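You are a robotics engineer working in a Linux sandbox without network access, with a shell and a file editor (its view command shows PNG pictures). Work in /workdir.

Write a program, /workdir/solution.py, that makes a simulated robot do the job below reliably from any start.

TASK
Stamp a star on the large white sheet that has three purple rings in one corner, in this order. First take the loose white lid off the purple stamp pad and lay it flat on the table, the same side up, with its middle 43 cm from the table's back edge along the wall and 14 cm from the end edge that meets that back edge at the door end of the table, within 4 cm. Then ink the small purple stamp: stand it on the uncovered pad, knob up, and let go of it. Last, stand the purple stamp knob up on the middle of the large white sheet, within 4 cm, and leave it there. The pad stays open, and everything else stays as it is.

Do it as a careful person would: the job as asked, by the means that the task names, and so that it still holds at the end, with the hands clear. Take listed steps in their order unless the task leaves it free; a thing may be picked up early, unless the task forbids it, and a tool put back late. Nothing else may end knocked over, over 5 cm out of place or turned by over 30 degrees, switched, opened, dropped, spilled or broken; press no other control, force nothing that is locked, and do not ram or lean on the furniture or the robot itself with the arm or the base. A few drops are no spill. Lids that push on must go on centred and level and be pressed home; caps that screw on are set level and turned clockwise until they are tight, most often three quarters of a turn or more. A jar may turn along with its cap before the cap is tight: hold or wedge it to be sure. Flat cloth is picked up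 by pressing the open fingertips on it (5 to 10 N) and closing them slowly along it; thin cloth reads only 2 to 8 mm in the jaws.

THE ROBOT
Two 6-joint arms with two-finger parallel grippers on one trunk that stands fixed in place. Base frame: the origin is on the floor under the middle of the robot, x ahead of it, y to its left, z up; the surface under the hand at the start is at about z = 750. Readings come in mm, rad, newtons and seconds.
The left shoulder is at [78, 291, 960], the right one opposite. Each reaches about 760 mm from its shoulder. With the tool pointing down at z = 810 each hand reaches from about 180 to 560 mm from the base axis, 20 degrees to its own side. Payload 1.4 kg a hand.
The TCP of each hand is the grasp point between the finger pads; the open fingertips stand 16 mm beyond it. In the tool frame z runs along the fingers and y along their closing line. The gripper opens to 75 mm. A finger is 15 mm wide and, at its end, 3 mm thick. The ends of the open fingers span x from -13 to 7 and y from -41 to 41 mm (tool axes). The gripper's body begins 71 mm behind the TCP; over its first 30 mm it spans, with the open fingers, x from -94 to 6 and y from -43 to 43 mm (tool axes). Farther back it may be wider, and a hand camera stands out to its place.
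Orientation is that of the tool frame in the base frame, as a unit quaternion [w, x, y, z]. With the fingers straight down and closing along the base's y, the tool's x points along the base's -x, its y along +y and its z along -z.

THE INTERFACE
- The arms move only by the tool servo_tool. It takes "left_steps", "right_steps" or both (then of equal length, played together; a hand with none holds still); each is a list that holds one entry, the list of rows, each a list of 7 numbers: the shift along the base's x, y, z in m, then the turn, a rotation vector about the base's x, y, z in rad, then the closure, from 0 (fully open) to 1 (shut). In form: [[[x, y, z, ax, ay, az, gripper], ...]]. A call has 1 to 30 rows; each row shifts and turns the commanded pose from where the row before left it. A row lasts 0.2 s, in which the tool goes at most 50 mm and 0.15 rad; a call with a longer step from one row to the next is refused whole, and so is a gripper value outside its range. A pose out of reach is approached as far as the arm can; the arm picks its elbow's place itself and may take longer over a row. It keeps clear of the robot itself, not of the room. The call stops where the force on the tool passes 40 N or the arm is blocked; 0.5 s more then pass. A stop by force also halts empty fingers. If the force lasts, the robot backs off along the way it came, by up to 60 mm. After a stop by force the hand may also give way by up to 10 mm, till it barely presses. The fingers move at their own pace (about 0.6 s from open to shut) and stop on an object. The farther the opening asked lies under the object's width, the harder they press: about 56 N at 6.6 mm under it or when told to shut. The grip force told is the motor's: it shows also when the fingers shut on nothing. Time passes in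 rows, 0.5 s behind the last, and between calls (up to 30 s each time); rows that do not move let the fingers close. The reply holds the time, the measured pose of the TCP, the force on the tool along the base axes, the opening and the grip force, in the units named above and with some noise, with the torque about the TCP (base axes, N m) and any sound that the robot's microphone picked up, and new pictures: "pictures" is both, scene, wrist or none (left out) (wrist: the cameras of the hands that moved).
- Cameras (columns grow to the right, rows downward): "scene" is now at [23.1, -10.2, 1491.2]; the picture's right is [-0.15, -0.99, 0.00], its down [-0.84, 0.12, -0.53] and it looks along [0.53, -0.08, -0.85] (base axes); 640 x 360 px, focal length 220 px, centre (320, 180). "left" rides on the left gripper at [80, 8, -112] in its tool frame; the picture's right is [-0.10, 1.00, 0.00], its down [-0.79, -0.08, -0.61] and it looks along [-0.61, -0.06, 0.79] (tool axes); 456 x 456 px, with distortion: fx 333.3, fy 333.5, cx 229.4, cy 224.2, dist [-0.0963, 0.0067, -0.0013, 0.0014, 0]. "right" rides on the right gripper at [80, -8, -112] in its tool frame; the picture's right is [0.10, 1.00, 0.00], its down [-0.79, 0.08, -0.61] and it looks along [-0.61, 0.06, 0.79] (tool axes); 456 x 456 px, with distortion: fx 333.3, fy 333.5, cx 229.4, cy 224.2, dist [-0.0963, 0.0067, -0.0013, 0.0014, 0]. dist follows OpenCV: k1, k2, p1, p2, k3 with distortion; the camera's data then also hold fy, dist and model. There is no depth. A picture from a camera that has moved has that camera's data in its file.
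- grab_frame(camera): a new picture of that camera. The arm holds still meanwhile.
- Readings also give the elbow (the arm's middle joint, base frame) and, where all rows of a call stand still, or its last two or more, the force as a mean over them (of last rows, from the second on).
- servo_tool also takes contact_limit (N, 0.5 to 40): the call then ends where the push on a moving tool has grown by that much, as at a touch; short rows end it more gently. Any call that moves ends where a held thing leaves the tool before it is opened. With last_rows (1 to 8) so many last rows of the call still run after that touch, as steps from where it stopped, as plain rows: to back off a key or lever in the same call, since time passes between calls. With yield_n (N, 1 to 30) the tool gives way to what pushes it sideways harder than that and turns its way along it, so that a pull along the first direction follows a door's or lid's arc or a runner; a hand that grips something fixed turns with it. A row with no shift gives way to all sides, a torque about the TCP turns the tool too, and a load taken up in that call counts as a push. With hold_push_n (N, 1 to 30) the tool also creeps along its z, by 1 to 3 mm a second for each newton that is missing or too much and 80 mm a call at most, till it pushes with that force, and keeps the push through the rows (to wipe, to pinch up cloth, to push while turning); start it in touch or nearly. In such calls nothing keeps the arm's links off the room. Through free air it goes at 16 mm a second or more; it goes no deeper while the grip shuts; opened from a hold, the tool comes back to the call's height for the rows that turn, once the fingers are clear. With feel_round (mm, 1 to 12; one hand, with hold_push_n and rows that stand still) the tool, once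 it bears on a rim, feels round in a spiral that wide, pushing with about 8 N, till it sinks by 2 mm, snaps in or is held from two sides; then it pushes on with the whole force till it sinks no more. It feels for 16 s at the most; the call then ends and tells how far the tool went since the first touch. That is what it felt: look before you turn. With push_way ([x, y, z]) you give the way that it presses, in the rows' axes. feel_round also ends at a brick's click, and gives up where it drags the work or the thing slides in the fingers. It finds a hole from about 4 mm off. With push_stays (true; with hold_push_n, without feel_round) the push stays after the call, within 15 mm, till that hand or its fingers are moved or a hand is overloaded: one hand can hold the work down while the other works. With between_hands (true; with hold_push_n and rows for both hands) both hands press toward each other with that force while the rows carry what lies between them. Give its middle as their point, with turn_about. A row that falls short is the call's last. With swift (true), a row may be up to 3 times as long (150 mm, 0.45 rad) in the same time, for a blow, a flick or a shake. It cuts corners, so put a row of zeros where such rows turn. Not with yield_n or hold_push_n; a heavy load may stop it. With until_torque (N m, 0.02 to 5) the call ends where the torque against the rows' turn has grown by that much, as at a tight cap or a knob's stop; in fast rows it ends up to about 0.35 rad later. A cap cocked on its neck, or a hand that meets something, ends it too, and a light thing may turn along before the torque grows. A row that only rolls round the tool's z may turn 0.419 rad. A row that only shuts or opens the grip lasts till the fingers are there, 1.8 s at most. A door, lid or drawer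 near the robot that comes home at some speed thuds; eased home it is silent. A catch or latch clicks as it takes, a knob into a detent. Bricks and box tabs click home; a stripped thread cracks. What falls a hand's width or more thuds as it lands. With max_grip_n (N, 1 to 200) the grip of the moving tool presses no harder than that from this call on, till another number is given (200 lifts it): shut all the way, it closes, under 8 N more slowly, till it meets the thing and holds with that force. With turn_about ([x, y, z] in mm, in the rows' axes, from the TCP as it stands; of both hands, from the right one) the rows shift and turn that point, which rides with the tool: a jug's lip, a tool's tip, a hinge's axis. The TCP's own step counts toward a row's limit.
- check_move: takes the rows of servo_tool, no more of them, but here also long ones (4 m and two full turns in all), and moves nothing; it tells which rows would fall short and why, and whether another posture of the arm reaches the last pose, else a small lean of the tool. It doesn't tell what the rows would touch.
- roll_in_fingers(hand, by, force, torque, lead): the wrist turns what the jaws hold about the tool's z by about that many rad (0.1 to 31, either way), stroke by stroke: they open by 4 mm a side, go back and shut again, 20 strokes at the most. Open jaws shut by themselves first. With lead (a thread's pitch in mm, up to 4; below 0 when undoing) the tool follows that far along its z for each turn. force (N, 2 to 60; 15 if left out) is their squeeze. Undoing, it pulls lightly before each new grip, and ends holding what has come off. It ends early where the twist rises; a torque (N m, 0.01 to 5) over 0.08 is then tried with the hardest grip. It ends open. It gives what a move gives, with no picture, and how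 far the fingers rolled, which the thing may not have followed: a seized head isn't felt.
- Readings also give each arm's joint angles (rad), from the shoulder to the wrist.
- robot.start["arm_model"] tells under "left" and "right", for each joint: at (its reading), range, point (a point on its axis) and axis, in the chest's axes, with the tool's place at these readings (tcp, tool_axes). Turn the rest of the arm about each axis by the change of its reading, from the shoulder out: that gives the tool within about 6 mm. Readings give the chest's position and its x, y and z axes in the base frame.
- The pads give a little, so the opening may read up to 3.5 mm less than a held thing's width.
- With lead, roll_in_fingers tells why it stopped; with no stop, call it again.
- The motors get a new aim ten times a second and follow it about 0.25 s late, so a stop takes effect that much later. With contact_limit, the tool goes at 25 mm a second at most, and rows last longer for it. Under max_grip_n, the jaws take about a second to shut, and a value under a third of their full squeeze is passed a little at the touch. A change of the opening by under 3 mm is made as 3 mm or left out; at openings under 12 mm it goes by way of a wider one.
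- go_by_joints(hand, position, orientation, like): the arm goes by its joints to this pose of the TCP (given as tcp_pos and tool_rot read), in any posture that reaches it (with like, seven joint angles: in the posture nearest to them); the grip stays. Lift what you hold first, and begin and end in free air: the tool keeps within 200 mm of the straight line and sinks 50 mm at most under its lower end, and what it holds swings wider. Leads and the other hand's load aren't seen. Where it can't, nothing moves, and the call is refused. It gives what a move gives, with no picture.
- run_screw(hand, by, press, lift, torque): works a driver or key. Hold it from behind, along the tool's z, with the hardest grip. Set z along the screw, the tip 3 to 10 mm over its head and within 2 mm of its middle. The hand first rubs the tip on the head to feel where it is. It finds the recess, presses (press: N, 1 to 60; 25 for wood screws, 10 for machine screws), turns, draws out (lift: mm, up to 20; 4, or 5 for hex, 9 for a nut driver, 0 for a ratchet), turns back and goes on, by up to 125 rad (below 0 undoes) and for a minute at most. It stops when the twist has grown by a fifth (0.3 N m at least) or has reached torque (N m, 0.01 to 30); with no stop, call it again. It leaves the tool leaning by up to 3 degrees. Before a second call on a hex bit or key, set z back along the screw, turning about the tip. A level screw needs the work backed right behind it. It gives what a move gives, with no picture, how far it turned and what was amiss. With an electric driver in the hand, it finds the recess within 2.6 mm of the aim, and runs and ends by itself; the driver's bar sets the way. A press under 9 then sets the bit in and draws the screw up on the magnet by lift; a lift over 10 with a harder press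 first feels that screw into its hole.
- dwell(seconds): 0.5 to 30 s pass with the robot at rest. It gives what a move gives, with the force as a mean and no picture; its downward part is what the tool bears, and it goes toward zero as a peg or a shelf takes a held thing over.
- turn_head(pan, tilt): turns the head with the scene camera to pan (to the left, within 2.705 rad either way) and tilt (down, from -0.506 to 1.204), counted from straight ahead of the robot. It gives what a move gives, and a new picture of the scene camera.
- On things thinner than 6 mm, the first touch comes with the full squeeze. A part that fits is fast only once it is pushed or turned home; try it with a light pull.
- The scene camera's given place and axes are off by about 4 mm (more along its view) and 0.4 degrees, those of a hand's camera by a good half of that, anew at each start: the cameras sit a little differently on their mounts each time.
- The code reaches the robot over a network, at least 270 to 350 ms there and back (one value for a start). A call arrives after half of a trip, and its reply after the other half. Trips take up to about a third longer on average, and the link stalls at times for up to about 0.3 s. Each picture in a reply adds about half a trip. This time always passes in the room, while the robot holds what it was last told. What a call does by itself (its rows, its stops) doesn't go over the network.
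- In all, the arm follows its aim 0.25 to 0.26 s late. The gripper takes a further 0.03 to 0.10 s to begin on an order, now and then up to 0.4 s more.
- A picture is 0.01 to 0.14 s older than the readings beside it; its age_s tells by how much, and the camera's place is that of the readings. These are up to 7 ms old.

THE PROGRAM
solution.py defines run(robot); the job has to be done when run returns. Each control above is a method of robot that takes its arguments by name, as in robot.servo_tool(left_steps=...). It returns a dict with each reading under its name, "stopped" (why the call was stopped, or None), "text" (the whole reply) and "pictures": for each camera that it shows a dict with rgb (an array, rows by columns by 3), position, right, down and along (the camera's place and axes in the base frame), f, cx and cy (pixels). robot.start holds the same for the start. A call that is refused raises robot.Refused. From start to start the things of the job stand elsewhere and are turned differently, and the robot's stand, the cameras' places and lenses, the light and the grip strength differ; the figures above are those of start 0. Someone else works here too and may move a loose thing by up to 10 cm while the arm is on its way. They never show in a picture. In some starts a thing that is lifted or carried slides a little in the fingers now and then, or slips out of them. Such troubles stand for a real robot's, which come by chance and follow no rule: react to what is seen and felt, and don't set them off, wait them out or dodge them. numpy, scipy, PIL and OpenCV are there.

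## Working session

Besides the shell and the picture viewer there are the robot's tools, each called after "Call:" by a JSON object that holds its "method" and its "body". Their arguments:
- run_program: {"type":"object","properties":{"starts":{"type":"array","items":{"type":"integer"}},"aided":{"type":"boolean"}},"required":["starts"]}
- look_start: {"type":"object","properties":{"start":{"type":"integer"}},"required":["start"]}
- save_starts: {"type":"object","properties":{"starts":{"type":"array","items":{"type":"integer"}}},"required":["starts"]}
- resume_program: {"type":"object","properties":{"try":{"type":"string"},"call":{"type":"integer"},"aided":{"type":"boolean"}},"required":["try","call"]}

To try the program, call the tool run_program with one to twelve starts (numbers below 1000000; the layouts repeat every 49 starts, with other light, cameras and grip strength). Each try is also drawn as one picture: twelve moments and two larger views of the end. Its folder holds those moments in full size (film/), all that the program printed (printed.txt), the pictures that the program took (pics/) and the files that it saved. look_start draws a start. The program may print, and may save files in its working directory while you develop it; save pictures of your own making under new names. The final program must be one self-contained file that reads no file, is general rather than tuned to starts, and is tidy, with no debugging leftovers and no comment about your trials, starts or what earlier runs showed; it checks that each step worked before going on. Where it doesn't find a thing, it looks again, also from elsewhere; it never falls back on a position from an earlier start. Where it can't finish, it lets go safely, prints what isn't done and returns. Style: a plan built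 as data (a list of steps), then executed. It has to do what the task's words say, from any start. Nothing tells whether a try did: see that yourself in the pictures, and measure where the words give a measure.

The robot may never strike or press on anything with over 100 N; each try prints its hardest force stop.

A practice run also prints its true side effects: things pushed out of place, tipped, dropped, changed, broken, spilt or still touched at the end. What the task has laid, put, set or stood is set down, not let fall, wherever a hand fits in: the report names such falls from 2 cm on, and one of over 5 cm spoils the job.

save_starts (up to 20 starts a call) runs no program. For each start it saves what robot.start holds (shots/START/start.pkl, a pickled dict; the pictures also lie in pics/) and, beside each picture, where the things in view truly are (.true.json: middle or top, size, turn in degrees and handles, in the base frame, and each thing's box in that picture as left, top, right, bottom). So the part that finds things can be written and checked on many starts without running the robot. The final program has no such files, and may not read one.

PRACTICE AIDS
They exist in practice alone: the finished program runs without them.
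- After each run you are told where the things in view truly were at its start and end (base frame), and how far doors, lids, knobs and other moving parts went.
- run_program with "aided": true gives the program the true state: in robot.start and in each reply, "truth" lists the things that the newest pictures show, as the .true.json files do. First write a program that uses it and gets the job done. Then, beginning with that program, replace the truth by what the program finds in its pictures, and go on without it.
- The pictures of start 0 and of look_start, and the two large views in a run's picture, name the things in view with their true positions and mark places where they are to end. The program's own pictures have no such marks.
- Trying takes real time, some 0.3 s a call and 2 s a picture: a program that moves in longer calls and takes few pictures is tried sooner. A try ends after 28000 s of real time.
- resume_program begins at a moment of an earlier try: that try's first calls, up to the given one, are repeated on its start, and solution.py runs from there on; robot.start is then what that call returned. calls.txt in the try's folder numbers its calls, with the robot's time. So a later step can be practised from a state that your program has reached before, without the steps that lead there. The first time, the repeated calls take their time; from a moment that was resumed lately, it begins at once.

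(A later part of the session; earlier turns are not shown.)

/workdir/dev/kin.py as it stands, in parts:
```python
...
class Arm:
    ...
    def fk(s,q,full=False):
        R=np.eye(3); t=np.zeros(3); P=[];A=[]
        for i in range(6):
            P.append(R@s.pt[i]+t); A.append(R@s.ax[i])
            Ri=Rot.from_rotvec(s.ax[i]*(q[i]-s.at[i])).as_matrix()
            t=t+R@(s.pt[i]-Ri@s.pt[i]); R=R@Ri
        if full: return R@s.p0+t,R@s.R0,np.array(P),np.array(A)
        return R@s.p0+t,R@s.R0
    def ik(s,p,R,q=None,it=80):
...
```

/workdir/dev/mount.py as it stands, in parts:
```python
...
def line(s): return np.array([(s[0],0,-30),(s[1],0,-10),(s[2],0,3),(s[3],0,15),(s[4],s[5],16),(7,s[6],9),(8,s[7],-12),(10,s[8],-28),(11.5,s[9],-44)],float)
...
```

```bash
cd /workdir; cat > dev/ident.py <<'E'
import sys,pickle,numpy as np
sys.path.insert(0,'/workdir/dev')
from kin import *
np.set_printoptions(precision=1,suppress=True,linewidth=220,floatmode='fixed',sign=' ')
def pose(r,h): return np.array(r[h+'_tcp_pos']),Rot.from_quat(np.roll(r[h+'_tool_rot'],-1)).as_matrix()
def series(path,h):
    L=pickle.load(open(path,'rb')); s=L[0]['reply']; A=Arm(s,h)
    pc,Rc=pose(s,h); qprev=np.array(s[h+'_joint angles'])[A.idx]; out=[]
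    for l in L:
        if l['kind']!='call' or h+'_steps' not in l['args']: continue
        for row in l['args'][h+'_steps'][0]:
            pc=pc+1000*np.array(row[:3]); Rc=Rot.from_rotvec(row[3:6]).as_matrix()@Rc
        r=l['reply']; q=np.array(r[h+'_joint angles'])[A.idx]
        p,R=pose(r,h)
        qm,_=A.ik(p,R,q); qc,e=A.ik(pc,Rc,q)
        pp,RR,P,Ax=A.fk(q,True); J=np.vstack([np.cross(Ax,pp-P).T/1000,Ax.T])
        tau=-J.T@np.r_[r.get(h+'_mean force',r[h+'_contact_force']),r[h+'_ft_torque']]
        out.append(dict(n=l['n'],q=q,dq=q-qprev,lead=qc-qm,tau=tau,dp=pc-p,e=e,text=r['text']));qprev=q
    return out
if __name__=='__main__':
    for o in series(sys.argv[1],sys.argv[2]):
        print('%3d'%o['n'],'dq',np.array2string(1000*o['dq'],formatter={'float':lambda v:'%5.0f'%v}),'lead',np.array2string(1000*o['lead'],formatter={'float':lambda v:'%4.0f'%v}),'tau',np.array2string(o['tau'],formatter={'float':lambda v:'%5.2f'%v}),'dp',o['dp'],'OUT' if 'out of reach' in o['text'] else '')
E
python3 dev/ident.py runs/011_start1/log.pkl left | head -110
```

```text
  1 dq [-1185   -48  -105   155     8  -318] lead [  -1   12  -13    5   -3    3] tau [-0.22 -0.59 -1.82 -1.11  0.16 -0.08] dp [ 1.6  1.5 -0.1] 
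  5 dq [ 1201   605  -309  -778    61   177] lead [   2   10   -3   -5    3   -7] tau [ 0.28 -0.91 -2.45 -1.96 -0.07  0.09] dp [ 0.9 -0.3 -3.7] 
  9 dq [   16   239  -248    19     9    33] lead [   5    8   -0    2    4    1] tau [ 0.46 -1.12 -2.63 -2.25 -0.11  0.12] dp [-2.1 -1.4 -4.6] 
 11 dq [    8    21    37   -51     2     7] lead [   4   13    5   -6    7    7] tau [ 0.36  1.11  1.16  0.67 -0.08  0.04] dp [-2.5 -0.7 -8.0] 
 12 dq [    0     4     3    -7     5     7] lead [   3   13    8   -6    6    7] tau [ 0.22  1.17  0.84  0.29 -0.05  0.03] dp [-3.2  0.3 -8.9] 
 14 dq [    2    22    35   -57     4     3] lead [   2   16   -0   -1    6    1] tau [ 0.31  1.26  0.84  0.25 -0.08 -0.01] dp [-2.6  0.6 -8.4] 
 16 dq [    0     0     0     0     5     5] lead [   2   15    0   -2    3   -3] tau [ 0.23  0.51 -0.05 -0.31 -0.03  0.05] dp [-2.6  0.5 -8.2] 
 17 dq [    0    -3    -1    21     0     0] lead [   2  -10  -20   31    2   -3] tau [ 0.18 -1.11 -0.71 -0.18 -0.00 -0.01] dp [ 0.6 -0.8  9.5] 
 18 dq [    0   -16   -39    66     0     0] lead [   1  -18   -5   -2    0   -5] tau [ 0.27 -1.28 -0.76 -0.17 -0.04  0.04] dp [ 4.6 -2.1 11.4] 
 19 dq [    0    -5     5   -24    -2    -3] lead [   2  -22    8  -13    2   -1] tau [-0.16  0.33  1.83  1.74  0.07 -0.09] dp [ 3.9 -1.9 10.2] 
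 20 dq [  -19  -332   618  -304   -78  -159] lead [  -8  -21    7   -4   -7   -8] tau [-0.31 -0.02  1.49  1.15  0.10 -0.05] dp [ 2.5  2.3  7.7] 
 21 dq [  -51  -253   430  -157   -96  -187] lead [  -9  -15   11  -15   -9   -9] tau [-0.15  0.06  1.44  0.97  0.00 -0.02] dp [ 2.3  1.9  3.9] 
 22 dq [  -68  -232   359  -110  -100  -204] lead [ -11   -9    5   -7  -13  -12] tau [-0.18  0.07  1.27  0.80  0.04  0.01] dp [ 1.6  1.4  2.2] 
 23 dq [    0    49    12   -72     0    -3] lead [  -6    7   11  -14   -8   -5] tau [-0.15  0.72  0.55  0.14  0.10 -0.05] dp [-2.3  1.2 -3.4] 
 24 dq [    2    17     7   -14     0     1] lead [  -3    8    5   -4   -3   -1] tau [-0.02  0.75  0.62  0.20  0.01  0.01] dp [-2.4  0.8 -2.9] 
 25 dq [    0     7     2    -5     0     0] lead [  -5    8    7   -8   -7   -2] tau [ 0.09  0.67  0.50  0.13 -0.02  0.04] dp [-2.4  1.1 -3.2] 
 26 dq [   -2     9     2   -10     0     0] lead [  -3    7    7   -9   -7   -3] tau [-0.10  0.54  0.14 -0.06  0.05 -0.05] dp [-2.0  0.5 -2.7] 
 27 dq [    2     7     3   -11     0     0] lead [  -3    8    4   -8   -4   -0] tau [ 0.01  0.65  0.28  0.00 -0.01  0.04] dp [-1.5  0.6 -2.7] 
 28 dq [   -2     4     0    -5     0     0] lead [  -4   12    5  -10   -6   -1] tau [-0.14  0.94  0.37 -0.03  0.08 -0.03] dp [-2.0  0.7 -3.8] 
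 29 dq [    2     3     0   -10     0     0] lead [  -5   17    7  -11   -6   -4] tau [-0.03  1.11  0.53  0.04  0.08 -0.05] dp [-3.6  1.3 -5.6] 
 30 dq [    0     5     0   -18    -5     0] lead [  -4   19    9   -3   -1   -3] tau [ 0.03  1.65  0.92  0.18  0.08 -0.01] dp [-6.5  2.7 -7.2] 
 31 dq [    0     0     0     0     0     0] lead [  -4    6    7   12   -0   -3] tau [-0.11  0.35  0.12 -0.00  0.09 -0.02] dp [-6.6  2.6 -4.0] 
 32 dq [   -2     0     0    11    -2     0] lead [  -3    5    7    2    1   -2] tau [-0.12  0.28 -0.13 -0.11  0.09 -0.01] dp [-4.3  2.1 -3.2] 
 33 dq [    0   -78   -12   120     0     0] lead [  -2  -11   -5    3    3   -1] tau [-0.05 -0.87 -0.54 -0.09 -0.02  0.00] dp [ 3.7  0.6  3.9] 
 34 dq [    2    -9   -19     5     2     0] lead [  -4  -17    1   -3    1   -2] tau [-0.07 -0.86 -0.72 -0.21  0.00 -0.01] dp [ 3.4  0.9  4.8] 
 35 dq [   -3  -230   -30   259     0     0] lead [  -2  -11    0   -7   -0   -2] tau [-0.16 -0.62 -0.46  0.03  0.06 -0.03] dp [ 2.7  0.1  3.2] 
 37 dq [    1   -70   -76   148     0     0] lead [  -3  -14   -1   -2   -1   -3] tau [ 0.07 -0.96 -1.00 -0.19 -0.09 -0.00] dp [ 2.1  0.6  4.1] 
 38 dq [-1059   258  -809   989   195   391] lead [  -6    9  -10    6    8    1] tau [-0.17 -0.38 -1.72 -1.17  0.14  0.02] dp [-1.4  2.6 -0.0] 
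 41 dq [ 1328   712  -530  -720    13    37] lead [   4    7   13  -11   -0   -9] tau [ 0.28 -1.46 -2.80 -2.30 -0.10  0.03] dp [-2.2 -1.3 -7.1] 
 43 dq [   11   255  -279    17     1   -16] lead [   2    8    5   -3   -3  -11] tau [ 0.39 -1.76 -2.85 -2.58 -0.11  0.03] dp [-2.2 -0.5 -6.3] 
 45 dq [    0    30    14   -44     0    -1] lead [   1    3   24  -17   -6  -10] tau [ 0.35  0.86  0.70  0.37 -0.08 -0.01] dp [-2.9  0.5 -8.2] 
 46 dq [   -2     0    24   -17    -5     0] lead [  -0   -4   22  -14   -5  -10] tau [ 0.09  1.11  1.54  1.24 -0.01 -0.03] dp [-1.8  0.7 -3.8] 
 47 dq [    0     0    -3     3     0     0] lead [  -1  -15   29  -19   -6  -11] tau [-0.01 -0.94 -1.17 -0.89  0.02 -0.02] dp [-0.7  0.5  0.4] 
 48 dq [    0     0     5   -12     0    -2] lead [  -1  -23   28  -10   -4  -11] tau [-0.05 -0.03  0.33  0.43 -0.01 -0.07] dp [-1.2  0.7  4.4] 
 49 dq [    0    -2     0    11     0     0] lead [   0  -28   24   -9   -2   -9] tau [ 0.13 -0.88 -0.34  0.10 -0.04 -0.05] dp [ 0.2 -0.2  8.8] 
 51 dq [   -2     0   -42    24     0     2] lead [  -0  -28   55  -35    0   -7] tau [-0.20 -0.32 -0.23 -0.10  0.06 -0.05] dp [-1.3  1.2  0.7] 
 52 dq [    0    -2    40   -31     0     0] lead [  -2  -28   50  -32   -1   -6] tau [ 0.03  0.95  1.68  1.50 -0.02 -0.05] dp [-0.5  1.6  2.5] 
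 53 dq [    0     0     5    -5     0     0] lead [  -1  -28   37  -21    1   -3] tau [-0.20 -0.23  0.03  0.17  0.04  0.00] dp [ 0.3  1.2  5.8] 
 54 dq [    0     0    -5     3     2     3] lead [  -1  -25   22  -10    1   -4] tau [ 0.01 -1.10 -0.53 -0.02 -0.02  0.00] dp [ 1.0  0.8  7.8] 
 55 dq [    0     0   -17    12     0     0] lead [  -0  -25   33  -15    3   -5] tau [-0.04 -1.44 -1.71 -1.29 -0.01 -0.00] dp [-0.5  1.2  5.0] 
 57 dq [   -2    -1    10    -5     0    -2] lead [  -1  -28   39  -16    4   -6] tau [-0.15  0.28  0.63  0.62  0.05 -0.05] dp [-1.1  2.1  4.7] 
 59 dq [    0     0    37   -51     0     0] lead [  -2   -6   35  -18    3   -8] tau [-0.31  0.75  0.38  0.06  0.09 -0.05] dp [-3.1  3.6 -6.5] 
 60 dq [    0    14     1    -5     0     0] lead [  -3    2   28  -14    1  -11] tau [-0.43  0.99  0.51  0.05  0.12 -0.03] dp [-3.4  4.4 -9.5] 
 61 dq [    0    10    -3     7     0     0] lead [  -5   -1   25  -18   -2  -13] tau [-0.28 -1.36 -2.45 -2.18  0.10 -0.03] dp [-1.2  4.1 -6.3] 
 62 dq [   -1     3    -5    -3    -5    -7] lead [  -4   -8   31  -18    0   -9] tau [-0.16 -0.58 -1.20 -1.12  0.04  0.00] dp [-1.2  3.8 -3.8] 
 63 dq [    0     0    -2    -4     1     4] lead [  -4  -13   32  -14    1   -7] tau [-0.35  1.10  1.66  1.39  0.14 -0.02] dp [-1.9  3.9 -2.0] 
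 65 dq [   -2     0     2     5    -1    -2] lead [  -3  -13   30  -17    3   -5] tau [-0.20 -0.18 -0.24 -0.17  0.03 -0.01] dp [-0.6  3.0 -0.9] 
 66 dq [    2     0     0     0     0     0] lead [  -4  -12   29  -17    2   -6] tau [-0.12  0.19  0.24  0.16  0.04  0.00] dp [-0.3  3.5 -0.9] 
 67 dq [   -4    -5   -35    63     0    -2] lead [  -0  -38   25  -11    3   -4] tau [-0.50 -1.62 -1.20 -0.57  0.13 -0.07] dp [ 2.5 -0.1 14.9] 
 68 dq [    4   -26   -19    18     1     2] lead [  -0  -30   26  -13    2   -3] tau [ 0.00 -0.73 -0.24  0.11 -0.01  0.00] dp [  1.2   0.0  10.2] 
 69 dq [    0  -143    50    78     0    -2] lead [   0  -35   42  -12    4   -2] tau [-0.19  0.76  2.08  2.15  0.08 -0.04] dp [-3.1  2.1  6.6] 
 70 dq [-1339  -852   740   669    -5   -14] lead [ -13   10   -9   10    3  -16] tau [-0.19 -0.44 -1.62 -1.07  0.14 -0.07] dp [-3.8  2.9 -0.4] 
 72 dq [ 1335   711  -492  -756    11    28] lead [   3   -1   13   -3   -1  -11] tau [ 0.30 -1.44 -2.95 -2.43 -0.09  0.04] dp [-3.0 -0.3 -3.8] 
 74 dq [    5   282  -349    65    -4   -10] lead [   4  -12   37  -15    2  -10] tau [ 0.40 -2.27 -3.68 -3.43 -0.11  0.01] dp [-4.1  0.5 -4.5] 
 76 dq [   -1    -1     0    -2     0     2] lead [   6  -10   35  -12    3  -10] tau [-0.01 -0.03 -0.00  0.01 -0.02  0.02] dp [-5.0 -0.7 -4.9] 
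 77 dq [    3    10  -108   108     0    -2] lead [   4  -23   46  -21    2  -11] tau [ 0.36 -1.37 -1.91 -1.81 -0.11  0.05] dp [-2.8 -0.0 -0.2] 
 78 dq [   -2  -113    50    73     0     0] lead [   5  -34   21    4    2   -8] tau [ 0.20  0.21  1.12  1.46 -0.03 -0.01] dp [-3.3 -0.8 11.8] 
 79 dq [-1324  -908   897   538   -10   -16] lead [ -14   15  -16    6    2  -17] tau [-0.17 -0.42 -1.58 -1.02  0.13 -0.08] dp [-2.2  5.2 -0.3] 
 81 dq [ 1261   389    84  -974     5    21] lead [   4    2    8  -13    5   -8] tau [ 0.28 -0.65 -2.16 -1.59 -0.07  0.01] dp [-0.0 -1.0 -2.4] 
 83 dq [    6   225  -181   -54     3    -3] lead [   5    1   11  -11    9   -9] tau [ 0.21 -0.63 -2.32 -1.80 -0.03 -0.01] dp [-1.3 -0.4 -2.8] 
 85 dq [    1    39     3   -51     6     1] lead [   7    0   37  -22   14   -7] tau [ 0.24  1.44  0.96  0.28 -0.06  0.03] dp [-7.4  1.9 -9.7] 
 86 dq [    4     3    35   -21     8     0] lead [   5   -4   27  -10    5   -6] tau [ 0.32  0.72  0.93  0.49 -0.09  0.02] dp [-6.4  1.2 -5.4] 
 87 dq [    0     0    -2     4    -5    -1] lead [   3  -10   20   -3    3   -3] tau [-0.04 -0.60 -0.73 -0.37  0.01 -0.01] dp [-4.6  1.0 -0.9] 
 88 dq [   -2     0    -1     7     0     0] lead [   2  -15   14   -1    2    1] tau [ 0.02 -0.97 -1.30 -0.72  0.00  0.00] dp [-2.2  0.1  3.3] 
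 89 dq [    0     0    -2     0     0     1] lead [   1  -21   13   -4    0    2] tau [ 0.00 -1.25 -1.41 -0.73  0.01  0.06] dp [-0.2 -0.4  6.8] 
 91 dq [   -2    -1   -12    -2    -2     6] lead [   1  -23   21   -7    0    0] tau [-0.16 -0.08  0.87  0.77  0.01  0.02] dp [-1.9  0.3  5.5] 
 92 dq [    0     0     5    -3     0     0] lead [   2  -24   22   -4    0   -3] tau [-0.27  0.34  1.37  1.01  0.08 -0.01] dp [-3.0  0.3  5.5] 
 94 dq [   -1     5    21   -32     0     0] lead [   0    0   25  -22    0   -5] tau [ 0.05  0.21 -1.06 -0.98 -0.02  0.01] dp [-3.4  1.4 -5.9] 
 95 dq [    0    28     2   -28     0     0] lead [  -0   -2   22  -10    0   -8] tau [-0.10 -0.29 -1.57 -1.18  0.00 -0.03] dp [-4.3  2.5 -4.6] 
 96 dq [    0     0     0     0     0     0] lead [  -1   -5   19    1    1  -10] tau [-0.36  0.38  0.65  0.39  0.10 -0.01] dp [-5.2  3.5 -3.3] 
 97 dq [    0     0     0    16     0     0] lead [  -2   -8   16   -2    1  -13] tau [-0.18 -0.10 -0.33 -0.22  0.05 -0.02] dp [-3.0  2.9 -0.7] 
 98 dq [   -2     0    -4     5    -1    -7] lead [  -1  -12   20  -12    4   -6] tau [-0.08 -0.77 -1.50 -0.97  0.03 -0.05] dp [-1.4  2.0  0.9] 
100 dq [    0     0    -2    -3     1     0] lead [  -2   -9   15  -15    1   -5] tau [-0.09 -0.55 -1.02 -0.66  0.01 -0.00] dp [ 0.5  1.3  1.4] 
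101 dq [    0     0    -3     0    -1     0] lead [  -2   -7   15  -20   -2   -5] tau [-0.24 -0.45 -1.02 -0.72  0.06 -0.02] dp [ 0.9  0.6  0.8] 
103 dq [   -2     0     0    -2     0     0] lead [  -2   -7   16  -19   -3   -4] tau [-0.23 -0.27 -0.79 -0.60  0.07 -0.03] dp [ 0.3  0.6  0.3] 
104 dq [    0   -21   -19    47     0     0] lead [  -1  -26   14   -5   -1   -3] tau [-0.09 -1.34 -0.52  0.07  0.01  0.04] dp [ 0.8  0.5  9.2] 
105 dq [    2   -18   -11    17     0     0] lead [  -3  -27   21   -7    0   -3] tau [-0.04 -0.61  0.52  0.64  0.01  0.05] dp [-0.6  2.1  7.4] 
106 dq [  -94   321  -653   311    -7    -2] lead [  -3   -9   35  -16    2   -2] tau [-0.42 -0.71 -1.71 -1.68  0.10 -0.04] dp [-3.5  3.2 -5.5] 
107 dq [   -2    23    -7     7     1     3] lead [  -2   -5   35  -16    3   -3] tau [-0.12 -0.38 -1.40 -1.50  0.02  0.03] dp [-3.9  3.1 -7.4] 
109 dq [    2    -5    48   -19     0     0] lead [   1  -26   37  -11    6   -5] tau [-0.07  1.41  2.62  2.34  0.01 -0.06] dp [-2.9  1.8  3.4] 
110 dq [    1    -9     3     9     4     0] lead [   2  -43   45  -22    7   -5] tau [ 0.11  0.43  1.52  1.58 -0.01 -0.02] dp [-0.1  0.2 11.5] 
111 dq [    2   -23    14   -14     2     0] lead [   2  -37   37  -18    7   -6] tau [ 0.10  0.00  0.83  0.97  0.02 -0.02] dp [-0.1  0.4 10.3] 
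113 dq [    0    -7    23   -16     0     0] lead [   5  -37   39  -18    9   -4] tau [ 0.26  0.86  2.22  2.11 -0.04  0.03] dp [-1.0 -1.0  9.9] 
114 dq [    2    -1    10    -9     0     0] lead [   5  -34   34  -16    9   -4] tau [-0.01  1.13  2.49  2.24  0.03 -0.03] dp [-0.5 -0.9  9.7] 
115 dq [    0     0     4    -5     0     0] lead [   4  -32   31  -15    7   -3] tau [ 0.42  0.93  1.89  1.65 -0.11  0.02] dp [-0.5 -0.8  8.8] 
116 dq [    0     0     0     0     0     0] lead [   4  -29   34  -20    7   -4] tau [ 0.32  0.40  0.91  0.82 -0.10  0.00] dp [-0.5 -0.9  6.9] 
117 dq [    0     0    10   -14     0     0] lead [   4  -27   29  -12    8   -4] tau [ 0.21  0.63  1.42  1.27 -0.05  0.01] dp [-1.1 -0.5  6.8] 
118 dq [    0     0     4    -5     0     0] lead [   4  -27   36  -19    8   -4] tau [ 0.06  1.24  2.23  1.88  0.04 -0.01] dp [-1.5 -0.6  5.2] 
119 dq [    0     0     0    -5     0     0] lead [   4  -20   28  -12    9   -4] tau [ 0.09  0.89  1.64  1.38  0.01 -0.01] dp [-2.1 -0.3  3.2] 
120 dq [    0     0     1    -4     0     0] lead [   4  -18   30  -14    9   -4] tau [ 0.24  0.82  1.27  0.99 -0.05  0.03] dp [-2.4 -0.1  1.4] 
121 dq [    0     0     4    -7     0     0] lead [   4  -16   30  -13    8   -4] tau [ 0.30  1.38  1.78  1.28 -0.07  0.00] dp [-3.1  0.2 -0.0] 
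122 dq [    0     0     5    -5     1     0] lead [   4  -15   33  -16    8   -4] tau [ 0.09  1.04  1.59  1.23  0.02 -0.01] dp [-3.2  0.2 -0.9] 
123 dq [    0     0     0    -4     0     0] lead [   3  -14   39  -22    7   -4] tau [ 0.05  0.74  0.74  0.43  0.03  0.06] dp [-3.5  0.6 -2.9] 
124 dq [    0     1     0    -5     0     0] lead [   3  -11   38  -19    8   -5] tau [-0.07  0.88  0.74  0.35  0.05  0.02] dp [-4.5  1.1 -4.9] 
125 dq [    0     0     0    -5     0     0] lead [   4   -9   44  -22    8   -4] tau [ 0.18  1.13  0.90  0.42 -0.04  0.06] dp [-5.8  1.2 -7.3] 
126 dq [    0     0     4    -5     0     0] lead [   4   -6   41  -20   10   -4] tau [-0.03  1.13  0.70  0.19  0.03 -0.01] dp [-6.0  1.3 -8.3] 
127 dq [    0     2     1    -4     0     0] lead [   4   -3   39  -19    9   -4] tau [ 0.07  1.32  0.78  0.18  0.03  0.03] dp [-6.2  1.3 -9.4] 
128 dq [    0     0     7    -7     0     0] lead [   3   -3   37  -20    7   -4] tau [ 0.17  0.93  0.27 -0.21 -0.00 -0.03] dp [-5.6  1.1 -9.1] 
129 dq [    0     0     0    -2     0     0] lead [   4    1   36  -21    9   -4] tau [ 0.10  0.51 -0.70 -1.08  0.02  0.01] dp [ -5.9   1.1 -11.0] 
130 dq [    0     0     4   -10     0     0] lead [   3    3   41  -21    8   -4] tau [ 0.12  1.50  0.92  0.23  0.01  0.02] dp [ -7.4   1.8 -13.3] 
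131 dq [    0     0     0    -3     0     0] lead [   3    6   42  -22    8   -3] tau [ 0.05  1.80  1.03  0.21  0.01 -0.00] dp [ -7.9   1.9 -15.3] 
132 dq [    0     2     2    -9     0     0] lead [   3    9   41  -18    9   -3] tau [ 0.20  2.10  1.66  0.75  0.01 -0.02] dp [ -9.1   2.4 -17.1] 
133 dq [    0     0     1    -4     0     0] lead [   3   12   41  -20    8   -3] tau [-0.12  2.05  1.09  0.16  0.08  0.00] dp [ -9.4   2.6 -19.0] 
134 dq [    0     0    -1    -1     0     0] lead [   4   13   48  -25    8   -3] tau [ 0.36  1.95  0.66 -0.26 -0.09  0.03] dp [-10.3   2.6 -20.9] 
135 dq [    0     2     1   -11     0     0] lead [   3   17   44  -17    8   -3] tau [ 0.04  2.50  1.39  0.26  0.06  0.03] dp [-11.6   3.5 -22.9] 
136 dq [    0     0     0    -2     0     0] lead [   3   21   43  -17    7   -5] tau [ 0.06  2.18  0.40 -0.67  0.00  0.01] dp [-12.0   3.5 -24.7] 
137 dq [    0    -2     2    -1     0     0] lead [   4   -1   30   21   10   -3] tau [-0.13  1.61  1.57  0.95  0.09 -0.03] dp [-12.5   3.6 -11.1] 
138 dq [    0     5    -5    34     0     0] lead [   3   -7   37  -17    8   -4] tau [ 0.08 -0.31 -1.10 -1.06  0.01  0.01] dp [-5.4  1.2 -6.6] 
139 dq [    0    -2   -30    65     0     0] lead [   3  -36   24   -7    7   -4] tau [ 0.05 -1.68 -1.44 -0.75  0.02 -0.01] dp [ 0.6 -0.6 12.8] 
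140 dq [    2   -17   -45    31     4     0] lead [   2  -43   53  -30    3   -3] tau [ 0.00 -0.66 -0.38 -0.10 -0.05  0.09] dp [-1.2 -0.3  9.2] 
```

```bash
cd /workdir; cat > dev/play.py <<'E'
import sys,pickle,numpy as np
sys.path.insert(0,'/workdir/dev')
from kin import *
np.set_printoptions(precision=1,suppress=True,linewidth=220)
def pose(r,h): return np.array(r[h+'_tcp_pos']),Rot.from_quat(np.roll(r[h+'_tool_rot'],-1)).as_matrix()
def data(path,h):
    L=pickle.load(open(path,'rb')); s=L[0]['reply']; A=Arm(s,h)
    prev=s; out=[]
    for l in L:
        if l['kind']!='call': continue
        r=l['reply']
        if h+'_steps' in l['args']:
            pc,Rc=p0,R0=pose(prev,h); q0=np.array(prev[h+'_joint angles'])[A.idx]
            qa,_=A.ik(p0,R0,q0); qs=[]; q=qa
            for row in l['args'][h+'_steps'][0]:
                pc=pc+1000*np.array(row[:3]); Rc=Rot.from_rotvec(row[3:6]).as_matrix()@Rc
                q,_=A.ik(pc,Rc,q); qs.append(q-qa)
            qb,_=A.ik(*pose(r,h),q)
            out.append((l['n'],np.array(qs),qb-qa,'out of reach' in r['text'],q0))
        prev=r
    return out
def sim(D,j,d):
    lead=0;res=[]
    for n,qs,dq,bad,q0 in D:
        x=-lead
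        for c in qs[:,j]: x=np.clip(x,c-d,c+d)
        pred=x+lead; 
        small=np.abs(qs[-1]).max()<0.15 and not bad
        if small: res.append(dq[j]-pred); lead=np.clip(lead+qs[-1,j]-dq[j],-d,d)
        else: lead=qs[-1,j]-x
    return np.array(res)
if __name__=='__main__':
  for path in sys.argv[1:]:
    for h in ('left','right'):
        D=data(path,h); line=[]
        for j in range(6):
            ds=np.arange(0,0.04,0.001); e=[np.mean(np.minimum(np.abs(sim(D,j,d)),0.015)) for d in ds]
            line.append('d%2.0f e%.1f(%.1f)'%(1000*ds[np.argmin(e)],1000*min(e),1000*e[0]))
        print(path[5:16],h[0],len(D),' | '.join(line))
E
python3 dev/play.py runs/011_start1/log.pkl
```

```text
011_start1/ l 112 d 4 e0.8(0.9) | d13 e3.3(4.9) | d 6 e4.9(5.3) | d 2 e5.5(5.6) | d 3 e1.4(1.5) | d 6 e1.3(1.5)
011_start1/ r 79 d 2 e0.8(0.8) | d15 e7.0(7.7) | d 3 e8.2(8.4) | d 1 e6.9(6.9) | d 2 e1.9(2.0) | d 3 e1.1(1.2)
```

```bash
cd /workdir; python3 - <<'E'
import sys; sys.path.insert(0,'dev')
from play import *
f=lambda v:' '.join('%5.0f'%(1000*x) for x in v)
for h in ('left','right'):
  for n,qs,dq,bad,q0 in data('runs/011_start1/log.pkl',h)[:70]:
    print('%3d'%n,'rows%2d'%len(qs),'cmd',f(qs[-1,1:4]),' act',f(dq[1:4]),' diff',f(qs[-1,1:4]-dq[1:4]),'el%.2f'%q0[2],bad or '')
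E
```

```text
  1 rows13 cmd   -39  -117   160  act   -51  -104   155  diff    12   -13     5 el1.65 
  5 rows21 cmd   608  -298  -791  act   606  -309  -777  diff     2    11   -14 el1.55 
  9 rows10 cmd   236  -239    21  act   240  -247    18  diff    -4     8     3 el1.24 
 11 rows 6 cmd    22    48   -61  act    18    41   -52  diff     4     7    -9 el0.99 
 12 rows 4 cmd     3     7    -9  act     4     3    -8  diff    -0     4    -0 el1.03 
 14 rows 5 cmd    26    27   -50  act    25    31   -53  diff     1    -4     3 el1.03 
 16 rows 4 cmd     0     0     0  act     1    -1     1  diff    -1     1    -1 el1.07 
 17 rows 7 cmd   -30   -21    51  act    -6     2    17  diff   -24   -23    34 el1.07 
 18 rows 7 cmd   -24   -23    34  act   -14   -42    69  diff   -10    19   -35 el1.06 
 19 rows 4 cmd   -10    19   -35  act    -6     6   -24  diff    -4    13   -11 el1.03 
 20 rows 9 cmd  -329   623  -303  act  -331   619  -305  diff     3     4     3 el1.03 
 21 rows10 cmd  -245   437  -176  act  -253   429  -157  diff     8     8   -20 el1.65 
 22 rows10 cmd  -224   361  -114  act  -231   362  -113  diff     7    -1    -1 el2.08 
 23 rows 6 cmd    64    15   -74  act    48    10   -67  diff    16     5    -7 el2.44 
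 24 rows 5 cmd    16     5    -7  act    16    11   -17  diff     0    -6    10 el2.45 
 25 rows 3 cmd     8     2    -9  act     7    -0    -5  diff     0     2    -4 el2.46 
 26 rows 3 cmd     8     2    -9  act     9     2    -9  diff    -1    -0    -1 el2.46 
 27 rows 3 cmd     8     2    -9  act     7     4   -10  diff     1    -2     1 el2.46 
 28 rows 3 cmd     8     2    -9  act     4     1    -7  diff     4     1    -2 el2.46 
 29 rows 3 cmd     8     2    -9  act     3    -1    -9  diff     5     2    -1 el2.46 
 30 rows 3 cmd     8     2    -9  act     6    -0   -18  diff     2     2     8 el2.46 
 31 rows 3 cmd   -14    -3    16  act    -1    -0     1  diff   -13    -2    15 el2.46 
 32 rows 4 cmd     0     0     0  act     1    -0    10  diff    -1     0   -10 el2.46 
 33 rows 6 cmd   -95   -24   119  act   -80   -10   118  diff   -14   -13     1 el2.46 
 34 rows 5 cmd   -14   -14     1  act    -7   -21     7  diff    -7     7    -6 el2.45 
 35 rows 7 cmd  -228   -25   254  act  -232   -28   259  diff     4     3    -5 el2.43 
 37 rows 6 cmd   -74   -78   152  act   -69   -78   148  diff    -4     0     4 el2.40 
 38 rows21 cmd   274  -805   995  act   259  -807   991  diff    15     2     4 el2.33 
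 41 rows23 cmd   726  -531  -733  act   713  -533  -720  diff    14     2   -12 el1.52 
 43 rows10 cmd   255  -286    25  act   256  -283    19  diff    -0    -3     5 el0.99 
 45 rows 6 cmd    21    41   -61  act    29    18   -44  diff    -8    24   -17 el0.71 
 46 rows 4 cmd    -8    24   -16  act    -1    25   -19  diff    -7    -1     3 el0.72 
 47 rows 4 cmd    -7    -1     2  act     3    -7     7  diff   -10     7    -5 el0.75 
 48 rows 4 cmd   -10     7    -5  act    -3     8   -14  diff    -8    -1     9 el0.74 
 49 rows 4 cmd    -8    -1     9  act    -2     3     8  diff    -5    -4     1 el0.75 
 51 rows 4 cmd     0   -13    -0  act     1   -44    27  diff    -0    32   -27 el0.75 
 52 rows 4 cmd    -0    31   -26  act     2    33   -28  diff    -2    -2     2 el0.71 
 53 rows 4 cmd    -2    -2     2  act    -3    11    -9  diff     1   -13    11 el0.75 
 54 rows 4 cmd     0   -13    11  act    -3     2    -0  diff     4   -15    11 el0.75 
 55 rows 4 cmd     4   -15    11  act     4   -26    16  diff    -1    11    -5 el0.75 
 57 rows 4 cmd    -6    18    -5  act    -3    12    -4  diff    -3     7    -1 el0.73 
 59 rows 5 cmd    21    33   -53  act    -1    37   -51  diff    22    -4    -1 el0.74 
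 60 rows 5 cmd    22    -4    -1  act    14     2    -5  diff     8    -6     3 el0.78 
 61 rows 4 cmd     8    -6     4  act    11    -3     7  diff    -3    -2    -4 el0.78 
 62 rows 4 cmd    -3    -2    -4  act     4    -7    -3  diff    -7     5    -0 el0.78 
 63 rows 4 cmd    -7     5    -0  act    -3     4    -5  diff    -5     1     5 el0.77 
 65 rows 4 cmd     0     0     0  act    -0     3     4  diff     0    -3    -4 el0.77 
 66 rows 4 cmd     0     0     0  act    -0     1    -0  diff     0    -1     0 el0.77 
 67 rows 6 cmd   -29   -43    72  act    -4   -37    64  diff   -25    -6     7 el0.77 
 68 rows 5 cmd   -24    -7     8  act   -30   -13    13  diff     5     6    -5 el0.73 
 69 rows 7 cmd  -152    76    76  act  -139    42    84  diff   -13    34    -8 el0.72 
 70 rows21 cmd  -841   759   655  act  -854   745   666  diff    14    14   -11 el0.77 
 72 rows23 cmd   722  -500  -764  act   711  -495  -756  diff    11    -5    -8 el1.51 
 74 rows10 cmd   277  -336    60  act   286  -356    70  diff    -9    20   -10 el1.01 
 76 rows 4 cmd     0     0     0  act    -1     2    -2  diff     1    -2     2 el0.67 
 77 rows 6 cmd     3  -105   102  act     9  -102   104  diff    -6    -3    -1 el0.67 
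 78 rows 7 cmd  -126    27    99  act  -114    48    77  diff   -12   -21    22 el0.56 
 79 rows21 cmd  -882   919   502  act  -911   903   532  diff    29    16   -31 el0.61 
 81 rows20 cmd   404    71  -985  act   392    80  -973  diff    13    -9   -12 el1.50 
 83 rows10 cmd   224  -179   -50  act   226  -183   -51  diff    -2     4     1 el1.59 
 85 rows 6 cmd    35    32   -64  act    36     4   -53  diff    -2    28   -11 el1.41 
 86 rows 4 cmd    -2    28   -11  act     3    36   -22  diff    -5    -8    11 el1.41 
 87 rows 4 cmd    -5    -8    11  act     0    -0     3  diff    -5    -8     8 el1.45 
 88 rows 4 cmd    -5    -8     8  act    -0    -2     6  diff    -5    -6     1 el1.44 
 89 rows 4 cmd    -5    -6     1  act     0    -4     4  diff    -6    -1    -3 el1.44 
 91 rows 4 cmd    -4    -3    -6  act    -2   -11    -3  diff    -2     9    -3 el1.44 
 92 rows 4 cmd    -2     9    -3  act    -1     7    -6  diff    -1     1     3 el1.43 
 94 rows 5 cmd    31    19   -46  act     7    17   -28  diff    25     2   -18 el1.43 
 95 rows 5 cmd    25     2   -17  act    28     4   -29  diff    -3    -2    12 el1.45 
 96 rows 4 cmd    -3    -3    12  act    -0     0     0  diff    -3    -3    12 el1.46 
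  2 rows16 cmd   -22    42   -19  act   -35    59   -28  diff    13   -17     9 el1.49 
146 rows28 cmd   819  -488 -1342  act   802  -485 -1335  diff    18    -2    -7 el1.54 
148 rows10 cmd   311  -368    20  act   315  -379    30  diff    -4    12   -10 el1.05 
150 rows 6 cmd    25    39   -73  act    19    41   -71  diff     5    -2    -1 el0.68 
151 rows 4 cmd     5    -2    -1  act     5    -3    -4  diff     1     1     3 el0.71 
152 rows 4 cmd     1     1     3  act     2    -1     2  diff    -1     2     1 el0.71 
154 rows 5 cmd    51   -40    -2  act    52   -28    -1  diff    -0   -12    -2 el0.71 
155 rows 4 cmd    -0   -12    -2  act    11   -30     5  diff   -11    19    -7 el0.68 
156 rows 4 cmd   -11    19    -7  act    -2     8    -6  diff    -9    11    -1 el0.65 
157 rows 4 cmd    -9    12    -1  act    -2    13    -3  diff    -7    -1     2 el0.65 
158 rows 4 cmd    -8    -1     1  act     5   -12    14  diff   -13    11   -13 el0.67 
160 rows 5 cmd   208  -474   285  act   204  -513   299  diff     4    39   -14 el0.66 
161 rows 5 cmd    40   -33    22  act    29    43   -26  diff    10   -76    49 el0.30 True
162 rows 5 cmd     9   -74    48  act   -44   -38    28  diff    53   -36    20 el0.36 
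163 rows 6 cmd   104  -140    72  act   116  -158   101  diff   -12    18   -28 el0.30 True
164 rows 4 cmd     5   -17   -10  act   -31    -4   -16  diff    36   -13     6 el0.28 
166 rows 6 cmd  -170   443  -273  act  -126   387  -258  diff   -44    56   -14 el0.29 
167 rows 4 cmd   -44    56   -15  act   -34    62   -14  diff   -10    -6    -1 el0.68 
168 rows 5 cmd   -10    -6    -1  act    -3    -8     9  diff    -7     2   -11 el0.75 
169 rows 4 cmd    -7     3   -11  act   -15     6   -14  diff     8    -4     3 el0.73 
170 rows 4 cmd     8    -4     3  act     0    -1    -1  diff     7    -3     3 el0.74 
172 rows 4 cmd     0     0     0  act     1    -4     4  diff    -1     4    -4 el0.74 
173 rows 6 cmd   -49    -2    51  act   -47     6    34  diff    -2    -8    17 el0.74 
174 rows 7 cmd  -192   160    32  act  -178   133    42  diff   -14    27   -10 el0.74 
175 rows25 cmd  -920   622  1366  act  -929   596  1393  diff     9    26   -27 el0.87 
177 rows28 cmd   816  -460 -1325  act   805  -463 -1308  diff    11     3   -17 el1.48 
179 rows11 cmd   453  -654   163  act   456  -663   169  diff    -3     9    -6 el1.01 
181 rows 4 cmd  -125   256  -146  act  -100   259  -148  diff   -25    -4     2 el0.31 
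182 rows 5 cmd   -25    -4     2  act    -9   -36    13  diff   -16    32   -11 el0.60 
184 rows 6 cmd    20    48   -66  act    -9    50   -60  diff    30    -2    -6 el0.56 
185 rows 5 cmd    29    -1    -6  act    31    -9     1  diff    -1     8    -7 el0.61 
187 rows 5 cmd    46   -17   -26  act    45    -5   -31  diff     1   -12     5 el0.61 
188 rows 4 cmd     1   -12     5  act     6   -20     5  diff    -4     8     0 el0.59 
190 rows 4 cmd    60  -120    54  act    55  -113    49  diff     6    -7     6 el0.57 
191 rows 4 cmd     6    -7     6  act     5    -8     3  diff     1     0     3 el0.46 
192 rows 4 cmd     1     0     3  act     4    -6     3  diff    -4     6    -0 el0.45 
194 rows 4 cmd     0     0     0  act    20   -18     8  diff   -20    18    -8 el0.45 
195 rows 4 cmd     0     0     0  act     4    -5     6  diff    -4     5    -6 el0.42 
196 rows 6 cmd   -51     5    46  act   -48    44    25  diff    -3   -39    21 el0.43 
197 rows 5 cmd    -4   -38    20  act    -8   -55    32  diff     5    17   -12 el0.47 
198 rows 4 cmd     5    16   -12  act    -9    15   -13  diff    14     2     1 el0.41 
199 rows 5 cmd    13     4     0  act    25    -1    -3  diff   -12     4     3 el0.41 
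200 rows 7 cmd  -257   301   -44  act  -232   278   -38  diff   -25    23    -5 el0.41 
201 rows 6 cmd   -24   -90   114  act   -30   -69   108  diff     6   -21     5 el0.70 
202 rows25 cmd -1007   915  1068  act -1029   878  1103  diff    22    37   -35 el0.62 
204 rows28 cmd   857  -478 -1401  act   818  -429 -1416  diff    39   -49    15 el1.51 
206 rows10 cmd   304  -386    95  act   326  -424   110  diff   -22    39   -15 el1.08 
208 rows 5 cmd    15    42   -56  act     8    39   -54  diff     7     3    -2 el0.66 
209 rows 4 cmd     7     4    -2  act    15    -2     2  diff    -8     6    -4 el0.69 
210 rows 4 cmd    -8     6    -4  act    -0    -2     4  diff    -8     8    -8 el0.69 
211 rows 4 cmd    -8     9    -8  act    -3    18   -21  diff    -5    -9    13 el0.69 
212 rows 4 cmd    -5    -9    12  act     1    -4    13  diff    -6    -5    -0 el0.70 
214 rows 4 cmd     7   -36    19  act     7   -54    28  diff     1    18    -9 el0.70 
215 rows 4 cmd     1    17    -9  act    -4    19   -11  diff     5    -1     2 el0.65 
216 rows 4 cmd     5    -1     2  act    -1     3    -2  diff     6    -4     4 el0.67 
217 rows 4 cmd     6    -4     4  act     6    -6     4  diff    -0     2     0 el0.67 
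219 rows 5 cmd    30    13   -42  act    34     0   -23  diff    -3    13   -19 el0.66 
220 rows 4 cmd    -3    13   -19  act    -2    21   -32  diff    -2    -8    14 el0.66 
221 rows 4 cmd    -2    -8    13  act     4    -9     9  diff    -6     1     4 el0.68 
222 rows 4 cmd    -6     1     4  act    -1    12    -3  diff    -4   -11     7 el0.67 
223 rows 4 cmd    -5   -10     7  act     3   -20    27  diff    -7    10   -21 el0.68 
225 rows 5 cmd   155  -342   188  act   144  -352   193  diff    11     9    -4 el0.66 
226 rows 5 cmd    85  -142    73  act   118  -191    98  diff   -32    49   -25 el0.29 True
227 rows 4 cmd     9   -37    18  act   -20   -50     3  diff    29    13    15 el0.35 True
228 rows 7 cmd   101  -133    90  act   131  -152    80  diff   -30    19    10 el0.27 
229 rows 5 cmd   -19    -4    21  act    -3     5    -3  diff   -16    -9    24 el0.32 True
231 rows 5 cmd    -8   -33    54  act   -25    10    56  diff    17   -43    -2 el0.32 
232 rows 4 cmd    15   -38    -5  act    -4   -76   -33  diff    19    38    28 el0.33 
233 rows 7 cmd    16    43    25  act    44    62     9  diff   -28   -19    16 el0.25 
234 rows 6 cmd   -33    -8    10  act   -75    16   -14  diff    42   -24    25 el0.27 True
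```

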